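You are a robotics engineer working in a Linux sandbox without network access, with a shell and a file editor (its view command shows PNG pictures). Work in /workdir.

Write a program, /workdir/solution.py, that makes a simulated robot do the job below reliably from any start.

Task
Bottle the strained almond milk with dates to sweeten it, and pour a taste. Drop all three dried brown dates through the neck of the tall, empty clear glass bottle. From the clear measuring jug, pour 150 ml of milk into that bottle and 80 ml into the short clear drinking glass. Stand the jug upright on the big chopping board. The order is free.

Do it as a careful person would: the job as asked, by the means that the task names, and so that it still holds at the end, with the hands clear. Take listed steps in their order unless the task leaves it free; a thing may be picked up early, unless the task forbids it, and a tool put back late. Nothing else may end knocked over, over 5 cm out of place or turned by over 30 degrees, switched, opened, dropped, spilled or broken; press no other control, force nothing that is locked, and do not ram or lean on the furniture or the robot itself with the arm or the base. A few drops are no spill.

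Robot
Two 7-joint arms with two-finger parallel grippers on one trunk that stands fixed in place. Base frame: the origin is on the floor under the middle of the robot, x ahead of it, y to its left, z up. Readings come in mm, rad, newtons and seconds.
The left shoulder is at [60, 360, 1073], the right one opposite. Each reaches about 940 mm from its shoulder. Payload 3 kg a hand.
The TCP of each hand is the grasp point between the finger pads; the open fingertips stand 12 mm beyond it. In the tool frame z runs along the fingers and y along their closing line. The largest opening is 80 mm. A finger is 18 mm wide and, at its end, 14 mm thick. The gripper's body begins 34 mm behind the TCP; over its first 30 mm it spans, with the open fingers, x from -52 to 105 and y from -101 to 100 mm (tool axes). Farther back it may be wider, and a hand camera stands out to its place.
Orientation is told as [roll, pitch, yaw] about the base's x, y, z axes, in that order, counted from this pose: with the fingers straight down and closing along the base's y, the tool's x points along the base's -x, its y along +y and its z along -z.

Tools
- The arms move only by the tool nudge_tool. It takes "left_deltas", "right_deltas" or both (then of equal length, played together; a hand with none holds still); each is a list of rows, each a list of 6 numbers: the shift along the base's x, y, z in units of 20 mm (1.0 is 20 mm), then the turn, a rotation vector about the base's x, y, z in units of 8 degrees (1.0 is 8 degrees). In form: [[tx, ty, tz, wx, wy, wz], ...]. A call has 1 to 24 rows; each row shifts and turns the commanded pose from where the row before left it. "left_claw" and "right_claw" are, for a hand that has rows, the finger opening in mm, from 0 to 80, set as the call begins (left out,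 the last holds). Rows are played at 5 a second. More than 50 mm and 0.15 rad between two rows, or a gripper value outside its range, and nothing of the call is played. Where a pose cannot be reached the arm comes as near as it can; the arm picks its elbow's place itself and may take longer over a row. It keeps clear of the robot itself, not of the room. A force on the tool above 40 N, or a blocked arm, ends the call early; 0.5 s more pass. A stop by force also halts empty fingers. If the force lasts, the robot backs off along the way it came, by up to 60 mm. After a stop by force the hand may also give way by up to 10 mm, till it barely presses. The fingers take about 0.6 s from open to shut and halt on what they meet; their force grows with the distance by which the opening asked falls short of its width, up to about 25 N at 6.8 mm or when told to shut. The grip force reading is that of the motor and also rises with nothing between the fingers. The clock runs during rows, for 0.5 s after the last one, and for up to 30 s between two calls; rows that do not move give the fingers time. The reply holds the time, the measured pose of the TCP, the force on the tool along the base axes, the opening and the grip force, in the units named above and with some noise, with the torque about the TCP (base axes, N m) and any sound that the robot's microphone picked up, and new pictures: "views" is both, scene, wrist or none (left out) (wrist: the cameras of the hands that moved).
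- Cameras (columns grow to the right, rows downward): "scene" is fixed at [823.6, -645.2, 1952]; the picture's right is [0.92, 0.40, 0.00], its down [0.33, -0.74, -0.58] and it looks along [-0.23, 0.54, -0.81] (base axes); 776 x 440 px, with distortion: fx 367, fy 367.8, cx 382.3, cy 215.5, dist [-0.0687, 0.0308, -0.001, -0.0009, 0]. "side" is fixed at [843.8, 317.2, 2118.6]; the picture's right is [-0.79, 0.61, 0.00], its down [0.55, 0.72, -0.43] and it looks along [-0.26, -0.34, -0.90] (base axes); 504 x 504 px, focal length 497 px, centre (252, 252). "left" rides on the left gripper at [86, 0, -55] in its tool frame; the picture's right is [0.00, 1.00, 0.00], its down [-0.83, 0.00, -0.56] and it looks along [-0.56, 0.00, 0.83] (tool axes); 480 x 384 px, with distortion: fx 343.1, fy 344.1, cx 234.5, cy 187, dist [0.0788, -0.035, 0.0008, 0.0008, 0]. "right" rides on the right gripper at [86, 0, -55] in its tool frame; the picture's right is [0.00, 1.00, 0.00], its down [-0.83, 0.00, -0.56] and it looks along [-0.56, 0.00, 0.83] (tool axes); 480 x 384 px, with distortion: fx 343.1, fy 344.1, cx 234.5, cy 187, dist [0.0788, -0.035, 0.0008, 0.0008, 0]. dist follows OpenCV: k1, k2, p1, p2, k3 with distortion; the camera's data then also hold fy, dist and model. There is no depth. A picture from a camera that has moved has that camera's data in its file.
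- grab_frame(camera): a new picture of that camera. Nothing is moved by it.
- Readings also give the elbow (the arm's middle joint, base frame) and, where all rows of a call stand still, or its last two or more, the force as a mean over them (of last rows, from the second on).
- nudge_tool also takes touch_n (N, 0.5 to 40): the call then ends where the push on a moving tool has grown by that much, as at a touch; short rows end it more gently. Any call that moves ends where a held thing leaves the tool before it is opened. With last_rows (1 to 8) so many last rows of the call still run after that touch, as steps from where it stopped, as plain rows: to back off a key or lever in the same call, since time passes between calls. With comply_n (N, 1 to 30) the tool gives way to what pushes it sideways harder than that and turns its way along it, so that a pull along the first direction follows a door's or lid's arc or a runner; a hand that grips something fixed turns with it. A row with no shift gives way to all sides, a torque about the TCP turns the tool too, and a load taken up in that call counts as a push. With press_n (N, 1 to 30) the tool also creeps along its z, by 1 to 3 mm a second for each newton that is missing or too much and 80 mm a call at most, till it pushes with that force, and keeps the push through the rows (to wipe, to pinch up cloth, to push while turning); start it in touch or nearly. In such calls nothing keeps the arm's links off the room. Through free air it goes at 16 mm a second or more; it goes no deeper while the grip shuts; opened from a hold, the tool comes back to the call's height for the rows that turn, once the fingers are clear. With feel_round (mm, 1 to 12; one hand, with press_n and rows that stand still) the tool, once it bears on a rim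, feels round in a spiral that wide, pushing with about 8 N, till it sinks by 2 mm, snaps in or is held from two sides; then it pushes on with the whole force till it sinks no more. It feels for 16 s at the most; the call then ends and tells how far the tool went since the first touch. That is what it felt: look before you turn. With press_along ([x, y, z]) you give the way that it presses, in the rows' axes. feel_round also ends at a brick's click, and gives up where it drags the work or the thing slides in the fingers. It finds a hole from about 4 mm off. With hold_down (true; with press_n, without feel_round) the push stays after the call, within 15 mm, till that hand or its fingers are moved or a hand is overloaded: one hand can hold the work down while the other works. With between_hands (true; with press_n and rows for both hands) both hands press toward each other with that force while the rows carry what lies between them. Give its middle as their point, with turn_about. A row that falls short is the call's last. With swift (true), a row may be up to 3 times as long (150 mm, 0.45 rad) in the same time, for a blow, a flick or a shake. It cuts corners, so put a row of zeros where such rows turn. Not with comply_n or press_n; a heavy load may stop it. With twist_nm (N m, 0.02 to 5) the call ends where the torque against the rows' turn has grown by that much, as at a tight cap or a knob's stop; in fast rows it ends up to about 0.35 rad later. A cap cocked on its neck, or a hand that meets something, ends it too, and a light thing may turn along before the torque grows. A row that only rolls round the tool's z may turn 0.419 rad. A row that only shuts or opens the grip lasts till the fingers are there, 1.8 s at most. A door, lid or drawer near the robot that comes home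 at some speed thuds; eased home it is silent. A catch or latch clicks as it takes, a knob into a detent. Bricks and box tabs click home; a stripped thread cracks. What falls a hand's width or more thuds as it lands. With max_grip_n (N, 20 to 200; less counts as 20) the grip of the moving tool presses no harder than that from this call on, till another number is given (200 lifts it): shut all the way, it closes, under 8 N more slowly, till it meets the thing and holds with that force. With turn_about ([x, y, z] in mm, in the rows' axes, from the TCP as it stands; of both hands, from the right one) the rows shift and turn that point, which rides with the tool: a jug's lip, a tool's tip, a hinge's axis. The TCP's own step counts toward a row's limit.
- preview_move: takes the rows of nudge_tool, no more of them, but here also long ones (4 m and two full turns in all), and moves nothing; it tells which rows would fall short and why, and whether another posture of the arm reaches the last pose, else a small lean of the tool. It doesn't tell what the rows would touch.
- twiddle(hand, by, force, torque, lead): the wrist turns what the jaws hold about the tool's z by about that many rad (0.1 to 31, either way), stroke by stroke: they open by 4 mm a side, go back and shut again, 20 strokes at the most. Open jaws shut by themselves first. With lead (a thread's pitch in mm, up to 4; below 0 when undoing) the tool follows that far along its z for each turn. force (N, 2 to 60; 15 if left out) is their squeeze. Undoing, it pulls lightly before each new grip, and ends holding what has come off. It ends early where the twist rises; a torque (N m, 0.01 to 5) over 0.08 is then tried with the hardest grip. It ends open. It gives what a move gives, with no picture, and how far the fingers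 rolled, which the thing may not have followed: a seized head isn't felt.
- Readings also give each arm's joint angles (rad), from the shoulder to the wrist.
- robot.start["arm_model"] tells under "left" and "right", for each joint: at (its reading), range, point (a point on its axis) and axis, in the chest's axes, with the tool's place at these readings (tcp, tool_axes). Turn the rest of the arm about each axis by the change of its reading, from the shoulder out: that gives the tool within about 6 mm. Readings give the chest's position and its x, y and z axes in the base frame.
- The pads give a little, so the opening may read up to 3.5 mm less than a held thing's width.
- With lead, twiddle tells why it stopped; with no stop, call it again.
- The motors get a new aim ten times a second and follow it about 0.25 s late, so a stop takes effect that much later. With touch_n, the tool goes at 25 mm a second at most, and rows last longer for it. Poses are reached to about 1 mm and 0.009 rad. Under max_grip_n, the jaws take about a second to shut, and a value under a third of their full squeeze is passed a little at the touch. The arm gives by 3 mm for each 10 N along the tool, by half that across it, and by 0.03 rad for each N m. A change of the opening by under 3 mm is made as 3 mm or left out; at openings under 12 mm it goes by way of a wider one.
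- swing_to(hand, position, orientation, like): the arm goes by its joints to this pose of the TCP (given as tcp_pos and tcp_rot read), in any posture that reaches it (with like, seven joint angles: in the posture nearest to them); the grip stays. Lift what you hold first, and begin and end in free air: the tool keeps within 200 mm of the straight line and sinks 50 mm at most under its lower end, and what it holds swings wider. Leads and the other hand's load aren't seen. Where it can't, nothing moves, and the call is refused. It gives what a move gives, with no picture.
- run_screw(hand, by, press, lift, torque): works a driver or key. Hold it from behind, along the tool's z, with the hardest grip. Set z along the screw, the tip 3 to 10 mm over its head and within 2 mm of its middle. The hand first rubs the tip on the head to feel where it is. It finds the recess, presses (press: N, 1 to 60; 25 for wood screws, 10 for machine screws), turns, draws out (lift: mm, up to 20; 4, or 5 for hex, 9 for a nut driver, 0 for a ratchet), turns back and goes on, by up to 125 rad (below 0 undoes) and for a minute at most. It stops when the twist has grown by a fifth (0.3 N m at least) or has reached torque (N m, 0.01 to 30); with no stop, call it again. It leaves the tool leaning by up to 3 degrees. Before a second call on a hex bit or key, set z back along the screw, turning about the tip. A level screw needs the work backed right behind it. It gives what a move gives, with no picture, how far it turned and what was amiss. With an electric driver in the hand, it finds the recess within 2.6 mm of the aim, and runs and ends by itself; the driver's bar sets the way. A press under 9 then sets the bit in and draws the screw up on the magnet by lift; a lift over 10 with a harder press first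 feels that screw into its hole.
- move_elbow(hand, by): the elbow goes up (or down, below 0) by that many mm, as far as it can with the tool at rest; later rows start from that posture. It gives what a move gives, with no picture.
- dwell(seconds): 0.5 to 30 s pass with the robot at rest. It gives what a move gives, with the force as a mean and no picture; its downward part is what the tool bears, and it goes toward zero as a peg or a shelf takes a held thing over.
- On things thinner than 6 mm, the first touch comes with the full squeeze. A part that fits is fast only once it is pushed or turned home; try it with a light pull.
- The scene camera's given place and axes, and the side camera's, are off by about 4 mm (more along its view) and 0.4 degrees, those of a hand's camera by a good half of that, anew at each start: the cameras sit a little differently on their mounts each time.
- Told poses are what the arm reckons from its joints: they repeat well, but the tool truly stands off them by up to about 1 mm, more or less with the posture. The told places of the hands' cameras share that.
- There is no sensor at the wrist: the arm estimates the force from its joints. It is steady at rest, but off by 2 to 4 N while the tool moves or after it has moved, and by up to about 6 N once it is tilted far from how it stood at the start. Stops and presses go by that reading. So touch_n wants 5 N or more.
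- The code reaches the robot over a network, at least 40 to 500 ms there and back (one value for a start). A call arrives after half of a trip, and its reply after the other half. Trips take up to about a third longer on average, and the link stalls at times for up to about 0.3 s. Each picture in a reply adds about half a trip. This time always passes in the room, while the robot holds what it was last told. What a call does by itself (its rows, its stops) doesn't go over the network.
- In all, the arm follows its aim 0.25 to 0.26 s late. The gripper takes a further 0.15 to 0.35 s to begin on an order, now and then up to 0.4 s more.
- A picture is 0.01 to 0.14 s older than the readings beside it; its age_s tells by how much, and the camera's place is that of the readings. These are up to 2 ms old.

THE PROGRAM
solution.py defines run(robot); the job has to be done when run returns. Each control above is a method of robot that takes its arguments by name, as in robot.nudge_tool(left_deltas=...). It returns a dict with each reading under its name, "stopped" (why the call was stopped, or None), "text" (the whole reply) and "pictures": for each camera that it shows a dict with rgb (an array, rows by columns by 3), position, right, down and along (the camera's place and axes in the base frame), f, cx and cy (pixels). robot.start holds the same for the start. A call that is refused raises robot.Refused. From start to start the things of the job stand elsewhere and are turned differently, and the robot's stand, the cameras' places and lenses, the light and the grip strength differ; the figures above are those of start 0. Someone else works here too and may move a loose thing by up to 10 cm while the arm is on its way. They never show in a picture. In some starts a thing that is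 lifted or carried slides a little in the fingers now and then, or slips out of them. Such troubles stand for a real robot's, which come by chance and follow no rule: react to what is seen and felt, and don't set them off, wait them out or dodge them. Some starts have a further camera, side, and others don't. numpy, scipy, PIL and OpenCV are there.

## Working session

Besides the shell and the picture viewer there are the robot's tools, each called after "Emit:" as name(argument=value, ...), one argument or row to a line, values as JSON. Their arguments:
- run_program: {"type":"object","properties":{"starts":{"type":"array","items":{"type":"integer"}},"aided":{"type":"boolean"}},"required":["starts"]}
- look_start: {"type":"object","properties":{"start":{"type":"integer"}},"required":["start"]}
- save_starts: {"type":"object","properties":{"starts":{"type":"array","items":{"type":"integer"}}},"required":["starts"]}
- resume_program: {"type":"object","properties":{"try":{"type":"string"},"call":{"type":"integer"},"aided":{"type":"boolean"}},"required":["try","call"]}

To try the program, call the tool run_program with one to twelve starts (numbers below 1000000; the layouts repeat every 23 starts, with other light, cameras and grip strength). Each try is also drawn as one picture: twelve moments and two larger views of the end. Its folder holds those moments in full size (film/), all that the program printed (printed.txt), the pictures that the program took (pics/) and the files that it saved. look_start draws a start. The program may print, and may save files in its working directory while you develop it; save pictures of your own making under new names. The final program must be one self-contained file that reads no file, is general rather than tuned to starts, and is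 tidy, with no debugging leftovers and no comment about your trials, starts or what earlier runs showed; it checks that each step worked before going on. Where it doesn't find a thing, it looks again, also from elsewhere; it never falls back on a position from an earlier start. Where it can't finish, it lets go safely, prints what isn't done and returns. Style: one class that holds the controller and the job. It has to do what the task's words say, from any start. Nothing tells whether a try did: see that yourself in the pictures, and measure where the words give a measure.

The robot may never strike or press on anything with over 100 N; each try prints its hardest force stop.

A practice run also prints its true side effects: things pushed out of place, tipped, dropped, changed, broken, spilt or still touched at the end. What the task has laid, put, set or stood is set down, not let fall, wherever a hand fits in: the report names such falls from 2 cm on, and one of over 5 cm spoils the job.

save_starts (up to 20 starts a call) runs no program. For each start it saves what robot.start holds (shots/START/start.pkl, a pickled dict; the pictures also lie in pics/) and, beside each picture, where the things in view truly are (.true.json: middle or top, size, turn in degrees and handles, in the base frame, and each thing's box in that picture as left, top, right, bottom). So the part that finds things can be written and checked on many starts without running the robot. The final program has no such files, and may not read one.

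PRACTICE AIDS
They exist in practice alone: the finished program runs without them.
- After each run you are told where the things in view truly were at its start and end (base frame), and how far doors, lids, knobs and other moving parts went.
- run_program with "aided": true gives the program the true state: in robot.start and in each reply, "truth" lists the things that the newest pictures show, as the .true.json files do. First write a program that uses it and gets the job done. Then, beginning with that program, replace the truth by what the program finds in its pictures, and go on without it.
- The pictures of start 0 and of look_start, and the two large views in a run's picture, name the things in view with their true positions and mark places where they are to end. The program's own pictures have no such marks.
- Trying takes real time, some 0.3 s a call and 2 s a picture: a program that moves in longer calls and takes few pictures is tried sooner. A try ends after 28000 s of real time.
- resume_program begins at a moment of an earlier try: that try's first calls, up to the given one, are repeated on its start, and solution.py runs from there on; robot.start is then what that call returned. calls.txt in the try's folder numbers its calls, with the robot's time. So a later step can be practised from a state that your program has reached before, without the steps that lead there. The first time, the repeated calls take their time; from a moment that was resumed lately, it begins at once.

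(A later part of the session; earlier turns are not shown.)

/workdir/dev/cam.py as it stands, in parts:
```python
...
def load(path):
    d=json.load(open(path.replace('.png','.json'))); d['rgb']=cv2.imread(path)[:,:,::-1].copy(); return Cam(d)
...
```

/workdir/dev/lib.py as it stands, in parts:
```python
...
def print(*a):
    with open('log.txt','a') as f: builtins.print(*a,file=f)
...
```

```bash
cd /workdir/dev; cat src/e_motion.py src/f_look.py
```

```text
class Job:
    """Drives both arms and does the job."""

    def __init__(self, robot):
        self.robot = robot
        self.state = robot.start
        self.random = np.random.default_rng(0)
        self.arms = {hand: arm_of(robot.start, hand) for hand in HANDS}
        self.aim = {hand: self.tcp(hand) for hand in HANDS}
        self.home = {hand: self.joints(hand) for hand in HANDS}
        self.mount = {hand: np.zeros(3) for hand in HANDS}
        self.things = {}
        self.jug_heading = 0.0
        self.free_board = None
        self.dates = []
        self.holder = None
        self.grip = None
        self.dry_tilt = FIRST_TILT
        self.dropped = 0
        self.poured = {}
        self.stood = False

    # ------------------------------------------------------------------------------ readings

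    def tcp(self, hand):
        roll, pitch, yaw = np.degrees(self.state[hand + "_tcp_rot"])
        return pose(self.state[hand + "_tcp_pos"], yaw, pitch, roll) @ DOWN

    def joints(self, hand):
        return np.array(self.state[hand + "_joint angles"])

    def width(self, hand):
        return self.state[hand + "_width"]

    # ------------------------------------------------------------------------------ planning

    def carried(self, hand, fingers=True):
        """Balls in the tool's frame around the hand and what it holds."""
        balls = [HAND_BALLS] + [FINGER_BALLS] * fingers
        if hand == self.holder:
            points = place(np.linalg.inv(self.grip), JUG_SKIN)
            balls.append(np.c_[points, np.zeros(len(points))])
        return np.vstack(balls)

    def gap_to_arm(self, hand, centres, radii, joints):
        """Room between the balls and the other arm, as it would stand at the given joints."""
        others, sizes = arm_balls(self.arms[OTHER[hand]], joints, self.carried(OTHER[hand]))
        square = (centres ** 2).sum(-1)[..., None] - 2 * centres @ others.T + (others ** 2).sum(-1)
        return (np.sqrt(np.maximum(square, 0)) - sizes - radii[:, None]).min((-1, -2))

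    def room(self, hand, joints, floor=HIGH, ignore=(), fingers=True, other=True):
        """The least distance of the arm at these joints from anything that it might hit."""
        centres, radii = arm_balls(self.arms[hand], joints, self.carried(hand, fingers))
        bottom = centres[..., 2] - radii
        gaps = [bottom[..., 2:7].min(-1) - max(floor, LOW + 50), bottom[..., 7:].min(-1) - floor,
                (centres[..., 7:, 0] - radii[7:]).min(-1) - self.arms[hand].shoulder[0] - 90]
        for name, thing in self.things.items():
            if name not in ignore and not (name == "jug" and self.holder):
                apart = np.linalg.norm(centres[..., :2] - thing[:2], axis=-1)
                for radius, height in HULL[name]:
                    gap = np.hypot(np.maximum(apart - radius, 0), np.maximum(centres[..., 2] - thing[2] - height, 0))
                    gaps.append((gap - radii).min(-1))
        if other:
            gaps.append(self.gap_to_arm(hand, centres, radii, self.joints(OTHER[hand])) - 15)
        return np.min(gaps, 0)

    def postures(self, hand, targets, tries):
        """Joints with a raised elbow that reach the targets, and the target that each belongs to."""
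        arm = self.arms[hand]
        index = np.repeat(np.arange(len(targets)), tries)
        seeds = [0, 0.2, 0, 1.7, 0, 1.4, 0] + self.random.normal(size=(len(index), 7)) * [.4, .3, .4, .3, .7, .4, 0]
        seeds[:, 0] += arm.axes[0, 2] * np.radians(bearing(targets[index, :3, 3] - arm.shoulder))
        seeds[:, 6] = self.random.uniform(arm.low[6] + 0.5, arm.high[6] - 0.5, len(index))
        seeds[::tries] = self.joints(hand)
        joints, reached = inverse(arm, targets[index], seeds, 22)
        return index[reached], joints[reached]

    def plan(self, hand, paths, costs=0.0, tries=0, least=4.0, **scene):
        """Ranks paths (path, step, 4, 4) of the tool: a list of (cost, index, joints at each step).

        With tries, the arm may begin in any posture; without, it begins as it stands.
        """
        arm = self.arms[hand]
        if tries:
            index, joints = self.postures(hand, paths[:, 0], tries)
        else:
            index, joints = np.arange(len(paths)), np.tile(self.joints(hand), (len(paths), 1))
            least = min(least, self.room(hand, self.joints(hand), **scene) - 1)
        track = np.zeros((len(index), 0, 7))
        for step in range(paths.shape[1]):
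            if len(index):
                joints, good = inverse(arm, paths[index, step], joints, 6)
                good &= joints[:, 3] > 0.62
                track = np.concatenate([track, joints[:, None]], 1)[good]
                index, joints = index[good], joints[good]
        if not len(index):
            return []
        room = np.concatenate([self.room(hand, part, **scene) for part in np.array_split(track, len(track) // 50 + 1)])
        limit = np.minimum(track - arm.low, arm.high - track).min((1, 2))
        cost = (np.broadcast_to(costs, len(paths))[index]
                + 4 * np.maximum(0.45 - limit, 0)
                + 3 * np.maximum(1.0 - track[..., 3].min(1), 0) + 0.8 * np.maximum(1.7 - track[..., 3].min(1), 0)
                + 2 * np.maximum(0.5 - track[..., 5].min(1), 0)
                + 0.3 * np.abs(track[..., 2]).max(1)
                + 0.3 * np.abs(np.diff(track, axis=1)).max(2).sum(1)
                + 0.15 * np.abs(track[:, 0] - self.joints(hand)).max(1)
                + np.maximum(1 - room / 35, 0).mean(1) * 3 + np.maximum(1 - room.min(1) / 20, 0) * 2)
        return [(cost[i], index[i], track[i]) for i in np.argsort(cost) if room[i].min() >= least]

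    def route(self, hand, goal):
        """Joint postures that lead to the goal through free air, or None."""
        arm, start = self.arms[hand], self.joints(hand)
        needed = min(20.0, self.room(hand, np.array([start, goal])).min() - 2)
        if self.room(hand, between(np.array([start, goal]), 30)).min() >= needed:
            return np.array([start, goal])
        for spread in (0.4, 0.8):
            middles = np.repeat([(start + goal) / 2, self.home[hand]], 60, 0)
            vias = np.clip(middles + self.random.normal(size=middles.shape) * spread, arm.low + 0.3, arm.high - 0.3)
            keys = np.stack(np.broadcast_arrays(start, vias, goal), 1)
            for key in keys[np.argsort(np.linalg.norm(np.diff(keys, axis=1), axis=2).sum(1))]:
                if key[1, 3] > 0.7 and self.room(hand, between(key, 24)).min() >= needed:
                    return key
        return None

    # ------------------------------------------------------------------------------ moving

    def arrived(self, hand, target):
        """Whether the last call ran to its end and left the hand at the target."""
        shift, turn = difference(self.tcp(hand), target)
        done = not self.state["stopped"] and np.linalg.norm(shift) < 5 and np.linalg.norm(turn) < 0.04
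        self.aim[hand] = target if done else self.tcp(hand)
        return done

    def follow(self, hand, poses, speed=150.0, spin=35.0, **options):
        """Leads the tool through the poses at no more than speed mm and spin degrees a second."""
        poses = np.concatenate([[self.aim[hand]], np.reshape(poses, (-1, 4, 4))])
        rows = []
        for shift, turn in zip(*difference(poses[:-1], poses[1:])):
            seconds = max(np.linalg.norm(shift) / speed, np.degrees(np.linalg.norm(turn)) / spin)
            count = int(np.ceil(5 * seconds - 1e-3))
            rows += [(np.r_[shift / 20, np.degrees(turn) / 8] / max(count, 1)).tolist()] * count
        for first in range(0, len(rows), 24):
            part = np.array(rows[first:first + 24])
            target = shifted(self.aim[hand], 20 * part[:, :3].sum(0))
            for turn in Rotation.from_rotvec(8 * part[:, 3:], degrees=True).as_matrix():
                target[:3, :3] = turn @ target[:3, :3]
            self.state = self.robot.nudge_tool(**{hand + "_deltas": part.tolist()}, **options)
            if not self.arrived(hand, target):
                return False
        return True

    def fingers(self, hand, opening):
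        self.state = self.robot.nudge_tool(**{hand + "_deltas": [[0] * 6] * 6, hand + "_claw": opening})
        return self.width(hand)

    def swing(self, hand, goal, target=None):
        """Takes the arm by its joints to a posture, and there to the target pose if one is given."""
        keys = self.route(hand, goal)
        if keys is None:
            return False
        stops = [q for a, b in zip(keys, keys[1:])
                 for q in between(np.array([a, b]), int(np.abs(b - a).max() / 1.6) + 1)[1:]]
        for joints in stops:
            frame = target if joints is stops[-1] and target is not None else forward(self.arms[hand], joints)[0]
            angles = angles_of(frame @ DOWN)
            try:
                self.state = self.robot.swing_to(hand=hand, position=frame[:3, 3].tolist(),
                                                 orientation=angles.tolist(), like=joints.tolist())
            except self.robot.Refused:
                return False
            if not self.arrived(hand, frame):
                return False
        return True

    def enter(self, hand, paths, ranking):
        """Swings to the beginning of the best path that the arm can get to; returns its index."""
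        for _, index, track in ranking[:6]:
            if self.swing(hand, track[0], paths[index, 0]):
                return index
        return None

    # ------------------------------------------------------------------------------ looking

    def photo(self, hand):
        return view_of(self.robot.grab_frame(camera=hand)["pictures"][hand], self.mount[hand])

    def retire(self, hand):
        """Takes an empty hand up and out of the other's way."""
        arm = self.arms[hand]
        side = np.sign(arm.shoulder[1])
        rest = tool((400, 380 * side, 1330), 0, 90)[None, None]
        if np.linalg.norm(self.tcp(hand)[:3, 3] - rest[0, 0, :3, 3]) > 10:
            self.rise(hand)
            self.enter(hand, rest, self.plan(hand, rest, tries=20))

    def rise(self, hand):
        """Lifts a hand that is down among the things, as straight up as the arm allows."""
        lack = HIGH + 45 - self.aim[hand][2, 3]
        if lack > 15 or self.room(hand, self.joints(hand)) < 5:
            inward, extra = grid([0, 30, 60, 100], [0, 40, 90])
            toward = bearing(self.arms[hand].shoulder - self.aim[hand][:3, 3])
            ends = shifted(self.aim[hand], along(toward, inward, max(lack, 10) + extra))
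            for _, index, track in self.plan(hand, ends[:, None], inward / 100 + extra / 100, least=-50)[:1]:
                self.follow(hand, ends[index], speed=80)

    def hidden(self, eyes, target, name):
        """Whether some other tall thing stands between each of the eyes and the target."""
        points = target + np.linspace(0, 1, 30)[:, None, None] * (eyes - target)
        blocked = np.zeros(len(eyes), bool)
        for other, thing in self.things.items():
            if other != name and not (other == "jug" and self.holder):
                apart = np.linalg.norm(points[..., :2] - thing[:2], axis=-1)
                for radius, height in HULL[other]:
                    blocked |= ((apart < radius + 30) & (points[..., 2] < thing[2] + height + 15)).any(0)
        return blocked

    def viewpoints(self, hand, target, dips, distances, name, headings, costs, **scene):
        """Poses from which a hand's camera faces a point, and their ranking; the first values are preferred."""
        heading, dip, distance = grid(headings, dips, distances)
        paths = viewpoint(target, heading, dip, distance)[:, None]
        foot = self.things.get(name, np.asarray(target, float))
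        cost = (np.repeat(costs, len(dips) * len(distances))
                + np.abs(dip - dips[0]) / 25 + np.abs(distance - distances[0]) / 120
                + 3 * self.hidden((paths[:, 0] @ CAMERA)[:, :3, 3], foot, name))
        return paths, self.plan(hand, paths, cost, tries=4, least=15, **scene)

    def look_from(self, hand, paths, ranking):
        """A picture from the best of the viewpoints, or None where the arm gets to none of them."""
        self.rise(hand)
        if self.enter(hand, paths, ranking) is None:
            return None
        if self.width(hand) < 75:
            self.fingers(hand, 80)
        return self.photo(hand)

    def look_at(self, hand, target, dips, distances, name=None, aside=0.0):
        """A picture of a point from the hand's own side, or from so many degrees round from there."""
        turns = np.arange(-90, 91, 15)
        headings = bearing(target - self.arms[hand].shoulder) + aside + turns
        return self.look_from(hand, *self.viewpoints(hand, target, dips, distances, name, headings, np.abs(turns) / 40))

    def make_way(self, hand, busy):
        """Retires a hand that is in the way of the other arm's coming postures."""
        if self.gap_along(hand, self.joints(hand), busy) < 30:
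            self.retire(hand)

    def gap_along(self, hand, joints, busy):
        """Room between this arm at the joints and the other arm at all of its busy postures."""
        centres, radii = arm_balls(self.arms[OTHER[hand]], busy, self.carried(OTHER[hand]))
        return self.gap_to_arm(OTHER[hand], centres, radii, joints).min()

    def nearest_hands(self, point):
        """The empty hands, the one with the nearer shoulder first."""
        return sorted((hand for hand in HANDS if hand != self.holder),
                      key=lambda hand: np.linalg.norm(self.arms[hand].shoulder - point))
```

```bash
cd /workdir/dev; cat src/g_dates.py src/h_jug.py
```

```text
    # ------------------------------------------------------------------------------ the dates

    def date_paths(self, hand, date, grips):
        """Ways down to a date (x, y, z, heading), for grips given as rows of turn, dip and roll."""
        grasp = tool(date[:3], date[3] + grips[:, 0], grips[:, 1], grips[:, 2])
        corners = np.array([(x, y, 12.0) for x in (-9, 9) for y in (-27, 27)])
        sunk = date[2] - DATE_MIDDLE + 1.5 - place(grasp, corners)[..., 2].min(1)
        grasp = grasp @ pose(np.multiply.outer(sunk / grasp[:, 2, 2], [0, 0, 1.0]))
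        close = grasp @ pose((0, 0, -45))
        top = shifted(close, along(bearing(self.arms[hand].shoulder - date[:3]), 45, 0))
        top[:, 2, 3] = HIGH + 45
        return np.stack([top, shifted(close, (top - close)[:, :3, 3] / 2), close, grasp], 1)

    def pick_date(self, date):
        """Takes a date with a light grip. Returns the hand and the date's pose in the tool's frame."""
        grips = np.transpose(grid([0, 180, -25, 25, 155, 205], [60, 75, 90, 105, 120], [-12, -6, 0, 6, 12]))
        costs = np.abs(wrap(2 * grips[:, 0])) / 25 + np.abs(grips[:, 1] - 90) / 20 + np.abs(grips[:, 2]) / 7
        for hand in self.nearest_hands((date[:3] + self.things["bottle"]) / 2):
            self.rise(hand)
            paths = self.date_paths(hand, date, grips)
            ranking = self.plan(hand, paths, costs, tries=4, floor=date[2], fingers=False, other=False)
            if ranking:
                self.make_way(OTHER[hand], ranking[0][2])
            index = self.enter(hand, paths, ranking)
            if index is not None:
                break
        else:
            return None
        path = paths[index]
        for steps in (slice(1, 3), slice(2, 4)):
            seen = self.find_date_near(self.photo(hand), date)
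            if seen is None or np.linalg.norm(seen[:2] - date[:2]) > 15 or abs(seen[3] - date[3]) > 25:
                return None
            date, path = seen, self.date_paths(hand, seen, grips[[index]])[0]
            touch = {"touch_n": 10} if steps.stop == 4 else {}
            if not self.follow(hand, path[steps], **{hand + "_claw": 34}, **touch):
                self.follow(hand, self.aim[hand] @ pose((0, 0, -45)))
                return None
        for opening in (16.5, 13.5):
            self.fingers(hand, opening)
            if self.holds_date(hand):
                held = np.linalg.inv(self.aim[hand]) @ pose(date[:3], date[3] + grips[index, 0])
                if self.follow(hand, path[2::-1], speed=80) and self.holds_date(hand):
                    return hand, held
                break
        if not self.holds_date(hand):
            self.fingers(hand, 34)
        return None

    def holds_date(self, hand):
        return self.state[hand + "_finger_force"] > 1.2 and self.width(hand) > 12

    def drop_paths(self, held):
        """Ways that stand a held date on end with its tip in the bottle's mouth, and their costs."""
        heading, dip = grid(np.arange(0, 360, 20), [15, 25, 35, 45, 135, 145, 155, 165, 175])
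        ends = tool((0, 0, 0), heading, dip)
        middle, axis = (ends @ held)[:, :3, 3], (ends @ held)[:, :3, 0]
        slant = np.degrees(np.arccos(np.minimum(np.abs(axis[:, 2]), 1)))
        ends[:, :2, 3] = self.things["bottle"][:2] - (middle - 7 * axis * np.sign(axis[:, 2:]))[:, :2]
        corners = np.array([(x, 0, z) for x in (-9.0, 9.0) for z in (-20, 12)])
        ends[:, 2, 3] = self.mouth("bottle")[2] + 4 - place(ends, corners)[..., 2].min(1)
        return np.stack([shifted(ends, (0, 0, 45)), ends], 1)[slant < 27], slant[slant < 27] / 12

    def drop_date(self, hand, held):
        """Lets the held date fall into the bottle while the other hand watches."""
        watcher = OTHER[hand]
        outward = -np.sign(self.arms[watcher].shoulder[1])
        for aside in (25, 25, 55, 0, 25):
            view = self.look_at(watcher, self.things["bottle"] + (0, 0, 130), (42, 32, 22), (340, 400, 470), "bottle",
                                aside * outward)
            if not self.confirm("bottle", view):
                continue
            paths, costs = self.drop_paths(held)
            index = self.enter(hand, paths, self.plan(hand, paths, costs, tries=4, fingers=False, least=2))
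            if not self.holds_date(hand):
                return False
            if index is None:
                continue
            planned = self.things["bottle"]
            inside = self.follow(hand, paths[index, 1], touch_n=8)
            before = self.photo(watcher)
            inside = inside and self.confirm("bottle", before) and np.linalg.norm(self.things["bottle"] - planned) < 4
            if inside:
                self.fingers(hand, 34)
            self.follow(hand, paths[index, 0])
            if inside:
                return self.date_arrived(before, self.photo(watcher))
        return False

    def bottle_dates(self):
        for _ in range(10):
            if self.dropped == DATES:
                break
            self.update_dates()
            if not self.dates:
                break
            self.dates.append(self.dates.pop(0))
            picked = self.pick_date(self.dates[-1])
            if picked and self.drop_date(*picked):
                self.dropped += 1

    # ------------------------------------------------------------------------------ taking the jug

    def mouth(self, name):
        return self.things[name] + (0, 0, HULL[name][-1][1])

    def standing_jug(self):
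        return pose(self.things["jug"], self.jug_heading)

    def approach(self, hand, grasp):
        """Ways from over the jug down to the grasps: a high pose, a close one and the grasp."""
        close = grasp @ pose((0, 0, -45))
        top = shifted(close, along(bearing(self.arms[hand].shoulder - close[..., :3, 3]), 15, 60))
        return np.stack([top, close, grasp], -3)

    def take_jug(self, hands):
        """Gets the jug by its handle into one of the hands, turning it first where the handle is out of reach."""
        grips = tool(HANDLE, 0, [75, 80, 70])
        for _ in range(10):
            for hand in hands:
                self.rise(hand)
                paths = self.approach(hand, self.standing_jug() @ grips)
                lifted = shifted(paths[:, 2:], along(bearing(self.arms[hand].shoulder - self.things["jug"]), 20, 110))
                ranking = self.plan(hand, np.concatenate([paths, lifted], 1), [0, 0.5, 0.3], tries=16,
                                    floor=LOW, ignore=["jug"], other=False)
                if ranking:
                    break
            else:
                self.turn_jug(self.nearest_hands(self.things["jug"])[0])
                continue
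            self.make_way(OTHER[hand], ranking[0][2])
            index = self.enter(hand, paths, ranking)
            if index is not None and self.grasp_jug(hand, grips[index], 56, (18, 26)) and self.lift_jug():
                return True
        return False

    def grasp_jug(self, hand, grip, opening, widths):
        """From the high pose, looks at the jug once more, goes down and shuts the fingers on it."""
        if self.width(hand) < 75:
            self.fingers(hand, 80)
        if not self.confirm("jug", self.photo(hand)):
            return False
        path = self.approach(hand, self.standing_jug() @ grip)
        if self.follow(hand, path[1], **{hand + "_claw": opening}) and self.follow(hand, path[2], touch_n=12):
            if widths[0] < self.fingers(hand, 0) < widths[1]:
                self.holder, self.grip = hand, grip
                return True
        self.let_go(hand, opening)
        return False

    def let_go(self, hand, opening):
        """Opens the fingers, draws the hand back from the jug and sees where that stands now."""
        self.fingers(hand, opening)
        self.holder = None
        self.follow(hand, self.approach(hand, self.aim[hand])[1::-1], speed=60)
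        self.fingers(hand, 80)
        self.confirm("jug", self.photo(hand))

    def lift_jug(self):
        """Raises the jug clear of the low things; where it slips out, the hand lets go."""
        hand = self.holder
        inward = bearing(self.arms[hand].shoulder - self.things["jug"])
        lifted = shifted(self.aim[hand], [(0, 0, 30), along(inward, 15, LOW + 25 - self.things["jug"][2])])
        if self.follow(hand, lifted[0], speed=25) and self.follow(hand, lifted[1], speed=50) and self.holds_jug():
            return True
        if self.holds_jug():
            self.follow(hand, self.standing_jug() @ self.grip, touch_n=8)
        self.let_go(hand, 56)
        return False

    def holds_jug(self):
        return self.holder is not None and self.width(self.holder) > 16

    def turn_jug(self, hand):
        """Pinches the jug's wall and turns the jug just off the table, so that its handle comes nearer."""
        jug, shoulder = self.things["jug"], self.arms[hand].shoulder
        inward = bearing(shoulder - jug)
        draw = self.random
        count = 1200
        side = draw.choice([-1, 1], count)
        grips = (pose(yaw=draw.choice([-1, 1], count) * draw.uniform(30, 140, count))
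                 @ tool(PINCH, 90 * side, draw.uniform(58, 122, count), WALL_SLOPE * side))
        shift = along(inward + draw.uniform(-40, 40, count), draw.choice([0, 0, 40, 80], count), 0)
        turn = wrap(inward + 180 + draw.uniform(-100, 100, count) - self.jug_heading)
        share = np.linspace(0, 1, 7)
        moves = pose(jug + (0, 0, 6) + share[:, None] * shift[:, None], self.jug_heading + share * turn[:, None])
        wrist = (moves[:, -1] @ tool(HANDLE, 0, 75) @ pose((0, 0, -210)))[:, :3, 3]
        costs = (np.maximum(np.linalg.norm(wrist - shoulder, axis=1) - 715, 0) / 12 + np.abs(turn) / 150
                 + np.linalg.norm(shift, axis=1) / 50 + 6 * (1 + grips[:, 2, 2]))
        skin = place(moves, JUG_SKIN)
        for name, thing in self.things.items():
            if name != "jug":
                gap = np.linalg.norm(skin[..., :2] - thing[:2], axis=-1).min(2) - HULL[name][0][0]
                costs += 100 * (gap[:, 1:].min(1) < np.minimum(gap[:, 0], 15))
        paths = np.concatenate([self.approach(hand, self.standing_jug() @ grips), moves @ grips[:, None]], 1)
        self.retire(OTHER[hand])
        ranking = self.plan(hand, paths, costs, tries=2, floor=LOW, ignore=["jug"])
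        index = self.enter(hand, paths, [entry for entry in ranking if entry[0] < 100])
        if index is None or not self.grasp_jug(hand, grips[index], 36, (0.5, 12)):
            return
        way = self.standing_jug() @ np.linalg.inv(pose(jug, bearing(moves[index, 0, :3, 0]))) @ moves[index] @ self.grip
        if self.follow(hand, way, speed=40, spin=20):
            self.follow(hand, shifted(way[-1], (0, 0, -6)), touch_n=10)
        standing = self.aim[hand] @ np.linalg.inv(self.grip)
        self.things["jug"], self.jug_heading = np.r_[standing[:2, 3], jug[2]], bearing(standing[:3, 0])
        self.let_go(hand, 36)

    # ------------------------------------------------------------------------------ carrying it

    def jug_key(self):
        """The held jug as: its spout's x, y and z, its heading and its tilt."""
        jug = self.aim[self.holder] @ np.linalg.inv(self.grip)
        tilt = np.degrees(np.arctan2(-jug[2, 0], jug[2, 2]))
        return np.r_[place(jug, SPOUT[None])[0], bearing(jug[:3, 1]) - 90, tilt]

    def plan_carry(self, ends, costs, floor=LOW):
        """Ranks ways of the held jug to the first of each row of keys and on through the others.

        Returns (cost, keys from here on, joints along them), the best first.
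        """
        here, shoulder = self.jug_key(), self.arms[self.holder].shoulder
        index, winding, side, lean = grid(range(len(ends)), [-360, 0, 360], [0, -140, 140], [0.5, 1.2])
        index = index.astype(int)
        turn = wrap(ends[index, 0, 3] - here[3]) + winding
        index, turn, side, lean = (values[np.abs(turn) < 290] for values in (index, turn, side, lean))
        ends = ends[index]
        ends[..., 3] = (here[3] + turn)[:, None]
        up = here.copy()
        if here[4] < 20:
            inward = shoulder - here[:3]
            up[:3] += along(bearing(inward), 20 * (np.linalg.norm(inward) > 600), max(CARRY - here[2], 0))
        via = (up + ends[:, 0]) / 2
        via[:, :3] += along(bearing(ends[:, 0] - up) + 90, side)
        via[:, 2], via[:, 4] = np.maximum(via[:, 2], CARRY), np.minimum(via[:, 4] * lean, FIRST_TILT)
        keys = np.concatenate([np.stack(np.broadcast_arrays(here, up, via), 1), ends], 1)
        steps = np.concatenate([keys[:, 1:2], between(keys[:, 1:4], 7)[:, 1:], between(keys[:, 3:], 2)[:, 1:]], 1)
        ranking = self.plan(self.holder, jug_poses(steps) @ self.grip, costs[index] + np.abs(side) / 300,
                            floor=floor, other=False)
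        return [(cost, keys[i], joints) for cost, i, joints in ranking]

    def reachable(self, keys):
        """Asks the robot whether it can lead the held jug through the keys."""
        poses = jug_poses(between(keys, 24 // (len(keys) - 1))) @ self.grip
        shift, turn = difference(poses[:-1], poses[1:])
        rows = np.c_[shift / 20, np.degrees(turn) / 8].tolist()
        return "fall short" not in self.robot.preview_move(**{self.holder + "_deltas": rows})["text"]

    def carry(self, keys, speed=100.0, spin=25.0, **options):
        """Leads the held jug from where it is through the keys."""
        keys = np.vstack([self.jug_key(), keys])
        keys[0, 3] = keys[1, 3] + wrap(keys[0, 3] - keys[1, 3])
        way = [key for a, b in zip(keys, keys[1:])
               for key in between(np.array([a, b]), int(np.abs(b - a)[3:].max() / 10) + 1)[1:]]
        return self.follow(self.holder, jug_poses(np.array(way)) @ self.grip, speed, spin, **options)

    def stand_jug(self, taker=None):
        """Sets the jug on a free part of the board; with a taker, so that this hand can take its handle."""
        hand = self.holder
        self.update_board()
        spots, headings, costs = self.standing_places(hand, taker)
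        ends = np.zeros((len(spots), 3, 5))
        ends[..., :3] = (spots + along(headings, SPOUT[0], SPOUT[2]))[:, None]
        ends[:, 0, 2], ends[:, 1, 2] = CARRY, LOW + 20 + SPOUT[2]
        ends[..., 3] = headings[:, None]
        for _, keys, joints in self.plan_carry(ends, costs, BOARD - 20)[:8]:
            if not self.reachable(keys):
                continue
            self.make_way(OTHER[hand], joints)
            if not self.carry(np.vstack([keys[1:-1], keys[-1] + (0, 0, 15, 0, 0)])):
                return False
            self.carry(keys[-1] - (0, 0, 2, 0, 0), speed=12, touch_n=7)
            standing = self.aim[hand] @ np.linalg.inv(self.grip)
            self.things["jug"], self.jug_heading = np.r_[standing[:2, 3], BOARD], keys[-1, 3]
            self.let_go(hand, 56)
            return True
        return False

    def standing_places(self, hand, taker):
        """Places and headings of the jug with its body and handle over the bare board, and their costs."""
        clear = ndimage.distance_transform_edt(self.free_board) * MAP_STEP
        cells = np.argwhere(clear > 72)
        cells = cells[self.random.integers(len(cells), size=1500)] if len(cells) else cells
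        spots = np.c_[MAP_ORIGIN + MAP_STEP * cells, np.full(len(cells), BOARD)]
        headings = self.random.uniform(-180, 180, len(spots))
        costs = np.maximum(110 - clear[tuple(cells.T)], 0) / 20
        for user in {hand, taker or hand}:
            wrist = (pose(spots, headings) @ tool(HANDLE, 0, 75) @ pose((0, 0, -210)))[:, :3, 3]
            costs += np.maximum(np.linalg.norm(wrist - self.arms[user].shoulder, axis=1) - 700, 0) / 15
        for offset in (0, -100, -170):
            apart = np.linalg.norm((spots + along(headings, offset) - self.things["bottle"])[:, :2], axis=1)
            costs += np.maximum(150 - apart, 0) / 20
        best = np.argsort(costs + self.random.uniform(0, 1.5, len(costs)))[:90]
        return spots[best], headings[best], costs[best]

    # ------------------------------------------------------------------------------ pouring

    def pour_key(self, name, heading, tilt):
        """The jug with its spout over a vessel, and its belly clear of the low things."""
        belly = SPOUT[2] * np.cos(np.radians(tilt)) - 22 * np.sin(np.radians(tilt))
        x, y, z = self.mouth(name) + along(heading, -SHORT[name], OVER)
        return np.array([x, y, max(z, LOW + 10 + belly), heading, tilt])

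    def waiting_key(self, name, heading):
        """The jug beside a vessel, ready to come over it."""
        x, y, z = self.mouth(name) + along(heading, -45, 28)
        return np.array([x, y, max(z, CARRY - 50), heading, FIRST_TILT - 2])

    def in_sight(self, name, watching, busy):
        """Whether the pouring arm leaves the view of a vessel's foot and mouth free."""
        eye = (watching @ CAMERA)[:3, 3]
        points = between(np.array([self.things[name], eye, self.mouth(name)]), 12)
        centres, radii = arm_balls(self.arms[self.holder], busy, HAND_BALLS)
        return (np.linalg.norm(centres[..., None, :] - points, axis=-1).min(-1) - radii).min() > 15

    def bring_jug(self, name):
        """Brings the jug up to a vessel, with the other hand watching from the side.

        Returns the jug's heading and the watcher's first picture, or None where this hand can't pour there.
        """
        watcher = OTHER[self.holder]
        self.confirm(name, self.look_at(watcher, self.mouth(name) - (0, 0, 70), (58, 45, 32), (320, 400, 480), name))
        headings = np.arange(0, 360, 15.0)
        ends = [[self.waiting_key(name, heading)] + [self.pour_key(name, heading, tilt) for tilt in (self.dry_tilt, 82)]
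                for heading in headings]
        height, dips, distances = WATCH[name]
        across = np.r_[25:180:15, -25:-180:-15]
        options = {}
        for cost, keys, joints in self.plan_carry(np.array(ends), np.zeros(len(headings))):
            heading = keys[-1, 3]
            if heading not in options and len(options) < 8:
                paths, ranking = self.viewpoints(watcher, self.things[name] + (0, 0, height), dips, distances, name,
                                                 heading + across, ((np.abs(across) - 95) / 45) ** 2, other=False)
                ranking = [entry for entry in ranking[:100] if self.gap_along(watcher, entry[2][0], joints[-5:]) > 30
                           and self.in_sight(name, paths[entry[1], 0], joints[-5:])]
                options[heading] = (cost + (ranking[0][0] if ranking else np.inf), keys, joints, paths, ranking)
        for cost, keys, joints, paths, ranking in sorted(options.values(), key=lambda option: option[0]):
            if ranking and self.reachable(keys):
                self.make_way(watcher, joints)
                view = self.look_from(watcher, paths, ranking) if self.carry(keys[1:4]) else None
                return None if view is None else (keys[-1, 3], view)
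        return None
```

```bash
cd /workdir/dev; cat hooks/log.py hooks/stub.py hooks/exp_job.py; cat build.py
```

```text
import builtins, pickle, time as _time
np.set_printoptions(precision=2, suppress=True, linewidth=200)
def log(*a):
    with open('log.txt','a') as f: builtins.print(*a,file=f)
class Spy:
    """robot wrapper: logs stops, keeps the truth"""
    def __init__(s,r):
        s.r=r; s.start=r.start; s.Refused=r.Refused; s.n=0; s.truth={}; s.shots=[]; s.t=0; s.note(r.start); s.tag=''
    def note(s,rep):
        by={}
        for t in rep.get('truth',[]): by.setdefault(t['name'],[]).append(t)
        s.truth.update(by); s.t=rep.get('time_s',s.t)
    def __getattr__(s,name):
        f=getattr(s.r,name)
        def call(**kw):
            try: rep=f(**kw)
            except s.Refused as e:
                log('   REFUSED',name,str(e)[:200]); raise
            s.n+=1; s.note(rep)
            if rep.get('stopped'): log(f'   [{s.n} t={s.t}] STOP',name,rep['stopped'])
            extra=[l for l in rep['text'].split('\n') if 'sound' in l or 'short' in l]
            if extra and name!='preview_move': log(f'   [{s.n} t={s.t}]',extra)
            return rep
        return call
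def true_jug(spy):
    t=spy.truth['measuring jug'][0]; c=np.array(t['centre'])-along(t['yaw'],17); return np.r_[c[:2],c[2]-72],wrap(t['yaw']+180),t['tilt']
def true_things(spy):
    b=spy.truth['glass bottle'][0]['centre']; g=spy.truth['drinking glass'][0]['centre']
    return {'bottle':np.array([b[0],b[1],920.]),'glass':np.array([g[0],g[1],900.]),'jug':true_jug(spy)[0]}
def view_of(picture,mount): return picture
_photo=Job.photo
def photo(s,hand):
    import inspect
    rep=s.robot.grab_frame(camera=hand); st=inspect.stack()
    s.robot.shots.append(dict(tag='/'.join(f.function for f in st[1:4]),hand=hand,taken=rep.get('taken'),truth=dict(s.robot.truth),tcp={h:s.tcp(h) for h in HANDS},width=s.width(hand),holder=s.holder,grip=s.grip,t=s.robot.t,note=s.robot.tag))
    return view_of(rep['pictures'][hand],s.mount[hand])
Job.photo=photo
def t_dates(s): return [np.r_[t['centre'][:2],928.,t['yaw']] for t in s.robot.truth['dried date'] if np.hypot(*(np.array(t['centre'][:2])-s.things['bottle'][:2]))>45]
def confirm(s,name,view):
    if view is None: return False
    new=true_things(s.robot)[name]; d=np.linalg.norm(new-s.things[name]); s.things[name]=new
    if name=='jug': _,s.jug_heading,tilt=true_jug(s.robot); log('   jug',new,s.jug_heading,tilt)
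    if d>6: log('MOVED',name,d)
    return d<=6
Job.confirm=confirm
def find_date_near(s,view,date):
    D=t_dates(s)
    if not D: return None
    d=min(D,key=lambda d:np.linalg.norm(d[:2]-date[:2])); d[3]=date[3]+wrap(2*(d[3]-date[3]))/2
    if np.linalg.norm(d[:2]-date[:2])>4: log('MOVED date',d,date)
    return d
Job.find_date_near=find_date_near
Job.date_arrived=lambda s,a,b: (log('   dates',[t['centre'] for t in s.robot.truth['dried date']]),True)[1]
def update_dates(s): s.robot.grab_frame(camera='scene'); s.dates=t_dates(s)
Job.update_dates=update_dates
def update_board(s):
    b=s.robot.truth['big chopping board'][0]; B=np.linalg.inv(pose(b['centre'],b['yaw']))
    P=np.stack(np.meshgrid(*[MAP_ORIGIN[i]+MAP_STEP*np.arange(MAP_SHAPE[i]) for i in (0,1)],[920.],indexing='ij'),-1)[:,:,0]
    L=P@B[:3,:3].T+B[:3,3]; free=(abs(L[...,0])<220)&(abs(L[...,1])<280)
    for (x,y,r) in ((190,182,32),(145,119,46),(3,-175,45),(-63,-135,25),(-80,-215,45),(-150,-177,50)): free&=np.hypot(L[...,0]-x,L[...,1]-y)>r
    s.free_board=free
Job.update_board=update_board
def survey(s):
    s.things=true_things(s.robot); _,s.jug_heading,_=true_jug(s.robot)
    off=np.array(s.robot.truth['big chopping board'][0]['centre'][:2])
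    for hand,side in (('left',1),('right',-1)):
        for x,aside in ((780,0),(560,-35*side)): s.look_at(hand,np.array([x,170*side,950.]),(62,52),(450,),aside=aside)
    if 'funnel' in s.robot.truth: s.things['funnel']=np.r_[s.robot.truth['funnel'][0]['centre'][:2],900.]
    else: log('no funnel truth')
Job.survey=survey
def wrapm(name):
    f=getattr(Job,name)
    def g(s,*a,**k):
        t=_time.time(); r=f(s,*a,**k)
        log(f'[{s.robot.n} t={s.robot.t}] {name}',[x for x in a if isinstance(x,str)],'->',(round(r[0]) if name=='bring_jug' and r else str(r[0] if isinstance(r,tuple) else r)[:20]),'%.1fs'%(_time.time()-t)); return r
    setattr(Job,name,g)
for n in ('pick_date','drop_date','take_jug','grasp_jug','turn_jug','lift_jug','bring_jug','stand_jug','retire'): wrapm(n)
_arr=Job.arrived
def arrived(s,hand,target):
    r=_arr(s,hand,target)
    if not r: log('   not arrived',hand,*difference(s.tcp(hand),target),s.joints(hand))
    return r
Job.arrived=arrived
_route=Job.route
def route(s,hand,goal):
    r=_route(s,hand,goal)
    if r is None: log('   no route',hand,s.joints(hand),goal)
    return r
Job.route=route
_reach=Job.reachable
def reachable(s,keys):
    r=_reach(s,keys)
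    if not r: log('   preview says no',keys[-1])
    return r
Job.reachable=reachable
_fing=Job.fingers
def fingers(s,hand,w):
    r=_fing(s,hand,w)
    if w<20: log('   fingers',hand,w,r,s.state[hand+'_finger_force'])
    return r
Job.fingers=fingers
def run(robot):
    spy=Spy(robot); j=Job(spy)
    try:
        j.survey(); j.bottle_dates()
        hands=['left','right']; todo=['bottle','glass']; tilt=FIRST_TILT
        for k in range(3):
            if not j.take_jug(hands): return
            for name in list(todo):
                h=j.bring_jug(name)
                if h is None: continue
                h=h[0]
                w=OTHER[j.holder]; log('   q',j.joints(j.holder),j.joints(w),'true',true_jug(spy),'believed',j.jug_key())
                j.carry(j.pour_key(name,h,j.dry_tilt)); spy.tag=name+' over'; j.photo(w)
                first=len(todo)==2; span=12 if name=='bottle' else 6
                for t in (np.arange(57,57+span+1,3.) if first else j.dry_tilt+6+np.arange(3,span+1,3.)):
                    j.carry(j.pour_key(name,h,t),spin=6); j.state=spy.dwell(seconds=2.5); spy.tag=f'{name} {t}'; j.photo(w)
                log('   q',j.joints(j.holder),'true',true_jug(spy),'believed',j.jug_key())
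                j.dry_tilt=t-6
                j.carry(j.pour_key(name,h,t-15)); j.state=spy.dwell(seconds=1); spy.tag=name+' done'; j.photo(w); j.carry(j.waiting_key(name,h)); todo.remove(name); spy.tag=''
                if not j.holds_jug(): log('LOST'); return
            hands=[OTHER[j.holder]]
            j.stand_jug(hands[0] if todo else None)
            if not todo: break
        for h in HANDS: j.retire(h)
    finally:
        pickle.dump(spy.shots,open('shots.pkl','wb'))
import sys,glob
src=sorted(glob.glob('/workdir/dev/src/*.py'))
out=''.join(open(f).read() for f in src)
for f in sys.argv[1:]: out+='\n\n'+open('/workdir/dev/hooks/'+f+'.py').read()
open('/workdir/solution.py','w').write(out)
```

```bash
cd /workdir; ls runs; ls runs/015_start32; tail -40 runs/015_start32/log.txt | cut -c1-220; grep -n "" runs/015_start32/calls.txt | sed -n 1,5p; wc -l runs/015_start32/calls.txt
```

```text
003_start2
004_start21
005_start21
006_start21
007_start21
008_start21
009_start0
009_start1
009_start13
009_start18
009_start21
010_start21
011_start0
012_start15
013_start0
013_start15
013_start2
014_start22
015_start25
015_start27
015_start28
015_start29
015_start30
015_start32
015_start35
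015_start37
015_start38
015_start40
015_start42
015_start43
calls.txt
film
film.png
log.txt
pics
printed.txt
shots.pkl
solution.py
   not arrived left [  0.05  -0.85 -10.1 ] [ 0.01 -0.    0.  ] [ 0.12  0.28 -0.01  1.88  0.19  0.88 -0.51]
   jug [668.24 220.31 876.  ] -79.0 86
[135 t=206.5] grasp_jug ['left'] -> False 43.2s
[135 t=206.5] turn_jug ['left'] -> None 47.4s
[135 t=206.5] retire ['right'] -> None 0.0s
   jug [668.24 220.31 876.  ] -79.0 86
   [139 t=213.1] STOP nudge_tool stopped in row 2 (left hand): the force on the tool changed by as much as was asked; the commanded pose now lies on the row's line, as far along as the tool got
   not arrived left [ -1.04  -0.45 -11.4 ] [ 0.01  0.   -0.  ] [ 0.12  0.39  0.01  1.67  0.07  1.13 -0.63]
   jug [667.24 221.31 876.  ] -79.0 86
[143 t=220.2] grasp_jug ['left'] -> False 39.1s
[143 t=220.2] turn_jug ['left'] -> None 43.3s
[143 t=220.2] retire ['right'] -> None 0.0s
   jug [667.24 221.31 876.  ] -79.0 86
   [147 t=226.8] STOP nudge_tool stopped in row 2 (left hand): the force on the tool changed by as much as was asked; the commanded pose now lies on the row's line, as far along as the tool got
   not arrived left [ -0.1   -0.99 -12.  ] [ 0. -0. -0.] [ 0.07  0.39  0.06  1.69  0.14  1.05 -0.94]
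   jug [667.24 221.31 876.  ] -79.0 86
[151 t=233.4] grasp_jug ['left'] -> False 43.6s
[151 t=233.4] turn_jug ['left'] -> None 48.2s
[151 t=233.4] retire ['right'] -> None 0.0s
   jug [667.24 221.31 876.  ] -79.0 86
   [155 t=240.3] STOP nudge_tool stopped in row 2 (left hand): the force on the tool changed by as much as was asked; the commanded pose now lies on the row's line, as far along as the tool got
   not arrived left [ -0.5   -0.76 -10.1 ] [ 0.01 -0.   -0.  ] [ 0.09  0.35  0.03  1.75  0.12  1.03 -0.6 ]
   jug [666.24 220.31 876.  ] -79.0 86
[159 t=247.4] grasp_jug ['left'] -> False 43.0s
[159 t=247.4] turn_jug ['left'] -> None 47.7s
[159 t=247.4] retire ['right'] -> None 0.0s
   jug [666.24 220.31 876.  ] -79.0 86
   [163 t=253.7] STOP nudge_tool stopped in row 2 (left hand): the force on the tool changed by as much as was asked; the commanded pose now lies on the row's line, as far along as the tool got
   not arrived left [ -0.63  -0.2  -10.3 ] [ 0.01  0.   -0.  ] [ 0.09  0.35  0.03  1.75  0.09  1.06 -0.49]
   jug [666.24 220.31 876.  ] -79.0 86
[167 t=260.5] grasp_jug ['left'] -> False 45.7s
[167 t=260.5] turn_jug ['left'] -> None 49.7s
[167 t=260.5] retire ['right'] -> None 0.0s
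   jug [666.24 220.31 876.  ] -79.0 86
   [171 t=267.1] STOP nudge_tool stopped in row 2 (left hand): the force on the tool changed by as much as was asked; the commanded pose now lies on the row's line, as far along as the tool got
   not arrived left [ -0.26  -0.97 -10.1 ] [ 0.01 -0.    0.  ] [ 0.07  0.31  0.05  1.82  0.16  0.94 -0.63]
   jug [665.24 220.31 876.  ] -79.0 86
[175 t=273.8] grasp_jug ['left'] -> False 47.0s
[175 t=273.8] turn_jug ['left'] -> None 51.9s
[175 t=273.8] take_jug [] -> False 526.5s
1:1 1.3 s swing_to
2:2 1.4 s grab_frame
3:3 3.3 s swing_to
4:4 3.5 s grab_frame
5:5 5.0 s swing_to
175 runs/015_start32/calls.txt
```

```bash
cd /workdir; cat runs/015_start27/log.txt | cut -c1-200 | head -70; cat dev/hooks/exp_date2.py
```

```text
   fingers right 16.5 18.3 4.0
[16 t=24.5] pick_date [] -> right 24.2s
   dates [[587.0, -25.0, 938.0], [792.0, -248.0, 927.0], [759.0, -121.0, 928.0]]
[25 t=41.0] drop_date ['right'] -> True 37.8s
   fingers right 16.5 17.2 2.8
[34 t=59.2] pick_date [] -> right 26.8s
   dates [[578.0, -41.0, 938.0], [592.0, -8.0, 938.0], [759.0, -121.0, 928.0]]
[43 t=74.0] drop_date ['right'] -> True 31.8s
   fingers right 16.5 18.3 4.7
[53 t=95.2] pick_date [] -> right 31.5s
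   dates [[578.0, -43.0, 938.0], [595.0, 6.0, 937.0], [563.0, -9.0, 938.0]]
[62 t=109.8] drop_date ['right'] -> True 27.9s
   jug [777.98 148.89 900.  ] 3.0 0
   fingers left 0 21.8 22.4
[67 t=120.1] grasp_jug ['left'] -> True 10.1s
[69 t=124.5] lift_jug [] -> True 7.1s
[69 t=124.5] take_jug [] -> True 19.9s
   preview says no [ 593.24  -17.76 1170.   -135.     82.  ]
   preview says no [ 592.   -16.8 1170.  -120.    82. ]
   preview says no [ 594.2  -19.  1170.  -150.    82. ]
   preview says no [ 584.76  -26.24 1170.     45.     82.  ]
   preview says no [ 594.8   -20.45 1170.   -165.     82.  ]
[77 t=130.6] bring_jug ['bottle'] -> None 21.9s
[81 t=140.0] retire ['right'] -> None 4.9s
[84 t=148.0] bring_jug ['glass'] -> 30 32.2s
   q [ 0.39 -0.01  0.08  1.71  0.37  1.69  0.99] [ 0.17  0.58  0.28  1.11  0.29  1.49 -1.63] true (array([ 494.72,   70.5 , 1065.  ]), 30.0, 41) believed [ 577.03  118.5  1135.     30.     40.  ]
   q [0.24 0.32 0.02 1.52 0.59 1.9  0.81] true (array([533.72,  93.5 , 996.  ]), 30.0, 64) believed [ 607.34  136.   1023.     30.     63.  ]
   preview says no [ 592.23 -244.26 1062.    -39.22    0.  ]
   preview says no [ 622.4  -194.89 1062.    -12.28    0.  ]
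   preview says no [ 593.29 -270.23 1062.    -35.08    0.  ]
   preview says no [ 592.23 -244.26 1062.    -39.22    0.  ]
   preview says no [ 622.4  -194.89 1062.    -12.28    0.  ]
   preview says no [ 585.26 -281.03 1062.    -51.83    0.  ]
   preview says no [ 608.41 -240.14 1062.    -18.44    0.  ]
   preview says no [ 599.37 -281.62 1062.    -45.15    0.  ]
[107 t=174.8] stand_jug ['right'] -> False 13.0s
[109 t=183.1] retire ['left'] -> None 9.8s
   jug [ 453.  380. 1187.] 0.0 16
MOVED jug 491.3154001912677
[112 t=188.0] grasp_jug ['right'] -> False 3.0s
[112 t=188.0] retire ['left'] -> None 0.0s
[112 t=188.0] turn_jug ['right'] -> None 0.3s
[112 t=188.0] retire ['left'] -> None 0.0s
[112 t=188.0] turn_jug ['right'] -> None 0.3s
[112 t=188.0] retire ['left'] -> None 0.0s
[112 t=188.0] turn_jug ['right'] -> None 0.3s
[112 t=188.0] retire ['left'] -> None 0.0s
[112 t=188.0] turn_jug ['right'] -> None 0.3s
[112 t=188.0] retire ['left'] -> None 0.0s
[112 t=188.0] turn_jug ['right'] -> None 0.3s
[112 t=188.0] retire ['left'] -> None 0.0s
[112 t=188.0] turn_jug ['right'] -> None 0.3s
[112 t=188.0] retire ['left'] -> None 0.0s
[112 t=188.0] turn_jug ['right'] -> None 0.3s
[112 t=188.0] retire ['left'] -> None 0.0s
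[112 t=188.0] turn_jug ['right'] -> None 0.3s
[112 t=188.0] retire ['left'] -> None 0.0s
[112 t=188.0] turn_jug ['right'] -> None 0.3s
[112 t=188.0] take_jug [] -> False 25.2s
JUG_SKIN=np.vstack([along(np.arange(0,360,30),r,z) for r,z in ((48,0),(52,50),(56,100),(60,144))]+[SPOUT[None]])
Job.setup=lambda s:None
def run(robot):
    spy=Spy(robot); j=Job(spy); j.things=true_things(spy); hand='right'
    def dates(): return [(np.array(t['centre']),t['yaw'],t['tilt']) for t in spy.truth['dried date']]
    D=dates(); log(D, spy.truth['dried date'][0])
    for w in (30,24,21,18,15,12,18,21,30): log('empty',w,j.fingers(hand,w),j.state[hand+'_finger_force'])
    j.fingers(hand,0); log('max',j.state[hand+'_finger_force'])
    last={589:18,592:16,550:14,639:12}.get(int(j.things['bottle'][0]),17)
    for n,(c,yaw,_) in enumerate(D):
        G=tool([c[0],c[1],933.5],yaw,90)[None]
        back=along(bearing(j.arms[hand].shoulder-c),80,180)
        paths=np.stack([shifted(G,back),shifted(G,back/2),shifted(G,[0,0,40]),G],1)
        rank=j.plan(hand,paths,tries=12,floor=940,fingers=False)
        if not rank: continue
        i=j.enter(hand,paths,rank); j.follow(hand,paths[i,1:3],**{hand+'_claw':34}); j.follow(hand,paths[i,3],touch_n=10); spy.grab_frame(camera=hand)
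        for w in np.arange(last+9,last-1,-3)+0.:
            log(n,'ask',w,'width',j.fingers(hand,w),j.state[hand+'_finger_force']); 
        j.state=spy.dwell(seconds=5); log('  later',j.width(hand),j.state[hand+'_finger_force']); spy.grab_frame(camera=hand)
        log('lift',j.follow(hand,paths[i,2]),j.width(hand),j.state[hand+'_finger_force']); spy.grab_frame(camera=hand); log(dates())
        j.follow(hand,paths[i,3]); j.fingers(hand,34); spy.grab_frame(camera=hand); j.follow(hand,paths[i,2::-1])
```

```bash
cd /workdir; grep -n "left the tool" runs/015_start32/log.txt | cut -c1-250; sed -n '/grasp_jug/,+14p' runs/015_start32/log.txt | head -24 | cut -c1-220; sed -n 60,80p runs/015_start32/calls.txt; python3 - <<'E'
import pickle,numpy as np
S=pickle.load(open('runs/015_start32/shots.pkl','rb'))
for s in S:
    if 100<s['t']<130:
        j=s['truth']['measuring jug'][0]; print(s['t'],s['tag'],s['hand'],j['centre'],j['yaw'],j['tilt'],s['width'], s['tcp']['left'][:3,3].round())
E
```

```text
30:   [86 t=118.6] STOP nudge_tool stopped in row 8 (left hand): the held thing left the tool; the commanded pose is now the measured one
[67 t=98.0] grasp_jug ['left'] -> True 9.1s
[69 t=101.9] lift_jug [] -> True 8.1s
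[69 t=101.9] take_jug [] -> True 19.7s
   preview says no [ 593.24   82.24 1170.   -135.     82.  ]
   preview says no [ 592.    83.2 1170.  -120.    82. ]
   preview says no [ 594.2   81.  1170.  -150.    82. ]
   preview says no [ 594.8    79.55 1170.   -165.     82.  ]
   preview says no [ 595.   78. 1170. -180.   82.]
   preview says no [ 590.55   83.8  1170.   -105.     82.  ]
   preview says no [ 589.   84. 1170.  -90.   82.]
   preview says no [ 583.8   75.  1170.    30.    82. ]
[81 t=108.7] bring_jug ['bottle'] -> None 25.7s
[85 t=116.5] retire ['right'] -> None 3.9s
   [86 t=118.6] STOP nudge_tool stopped in row 8 (left hand): the held thing left the tool; the commanded pose is now the measured one
   not arrived left [-275.48  101.28   21.94] [ 0.27  0.5  -0.58] [ 0.12  0.21 -0.01  1.51  0.01  1.3  -0.09]
[103 t=152.9] grasp_jug ['left'] -> False 56.8s
[103 t=152.9] turn_jug ['left'] -> None 73.1s
[103 t=152.9] retire ['right'] -> None 0.0s
   jug [668.24 221.31 876.  ] -79.0 86
   [107 t=159.9] STOP nudge_tool stopped in row 2 (left hand): the force on the tool changed by as much as was asked; the commanded pose now lies on the row's line, as far along as the tool got
   not arrived left [  0.28  -1.98 -11.  ] [0. 0. 0.] [ 0.12  0.32 -0.01  1.82  0.27  0.9  -0.86]
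   jug [668.24 221.31 876.  ] -79.0 86
[111 t=166.8] grasp_jug ['left'] -> False 63.3s
[111 t=166.8] turn_jug ['left'] -> None 69.7s
60 88.3 s nudge_tool
61 89.3 s nudge_tool
62 89.4 s grab_frame
63 91.7 s swing_to
64 91.8 s grab_frame
65 93.2 s nudge_tool
66 95.6 s nudge_tool
67 98.0 s nudge_tool
68 99.9 s nudge_tool
69 101.9 s nudge_tool
70 104.0 s swing_to
71 106.1 s swing_to
72 108.7 s nudge_tool
73 108.8 s grab_frame
74 110.1 s preview_move
75 110.2 s preview_move
76 110.3 s preview_move
77 110.4 s preview_move
78 110.5 s preview_move
79 110.7 s preview_move
80 110.8 s preview_move
108.7 look_from/look_at/bring_jug right [845.0, 252.0, 1064.0] 176.0 1 80.0 [ 793.  255. 1124.]
112.8 look_from/look_at/bring_jug right [845.0, 252.0, 1064.0] 176.0 1 80.0 [ 792.  255. 1124.]
```

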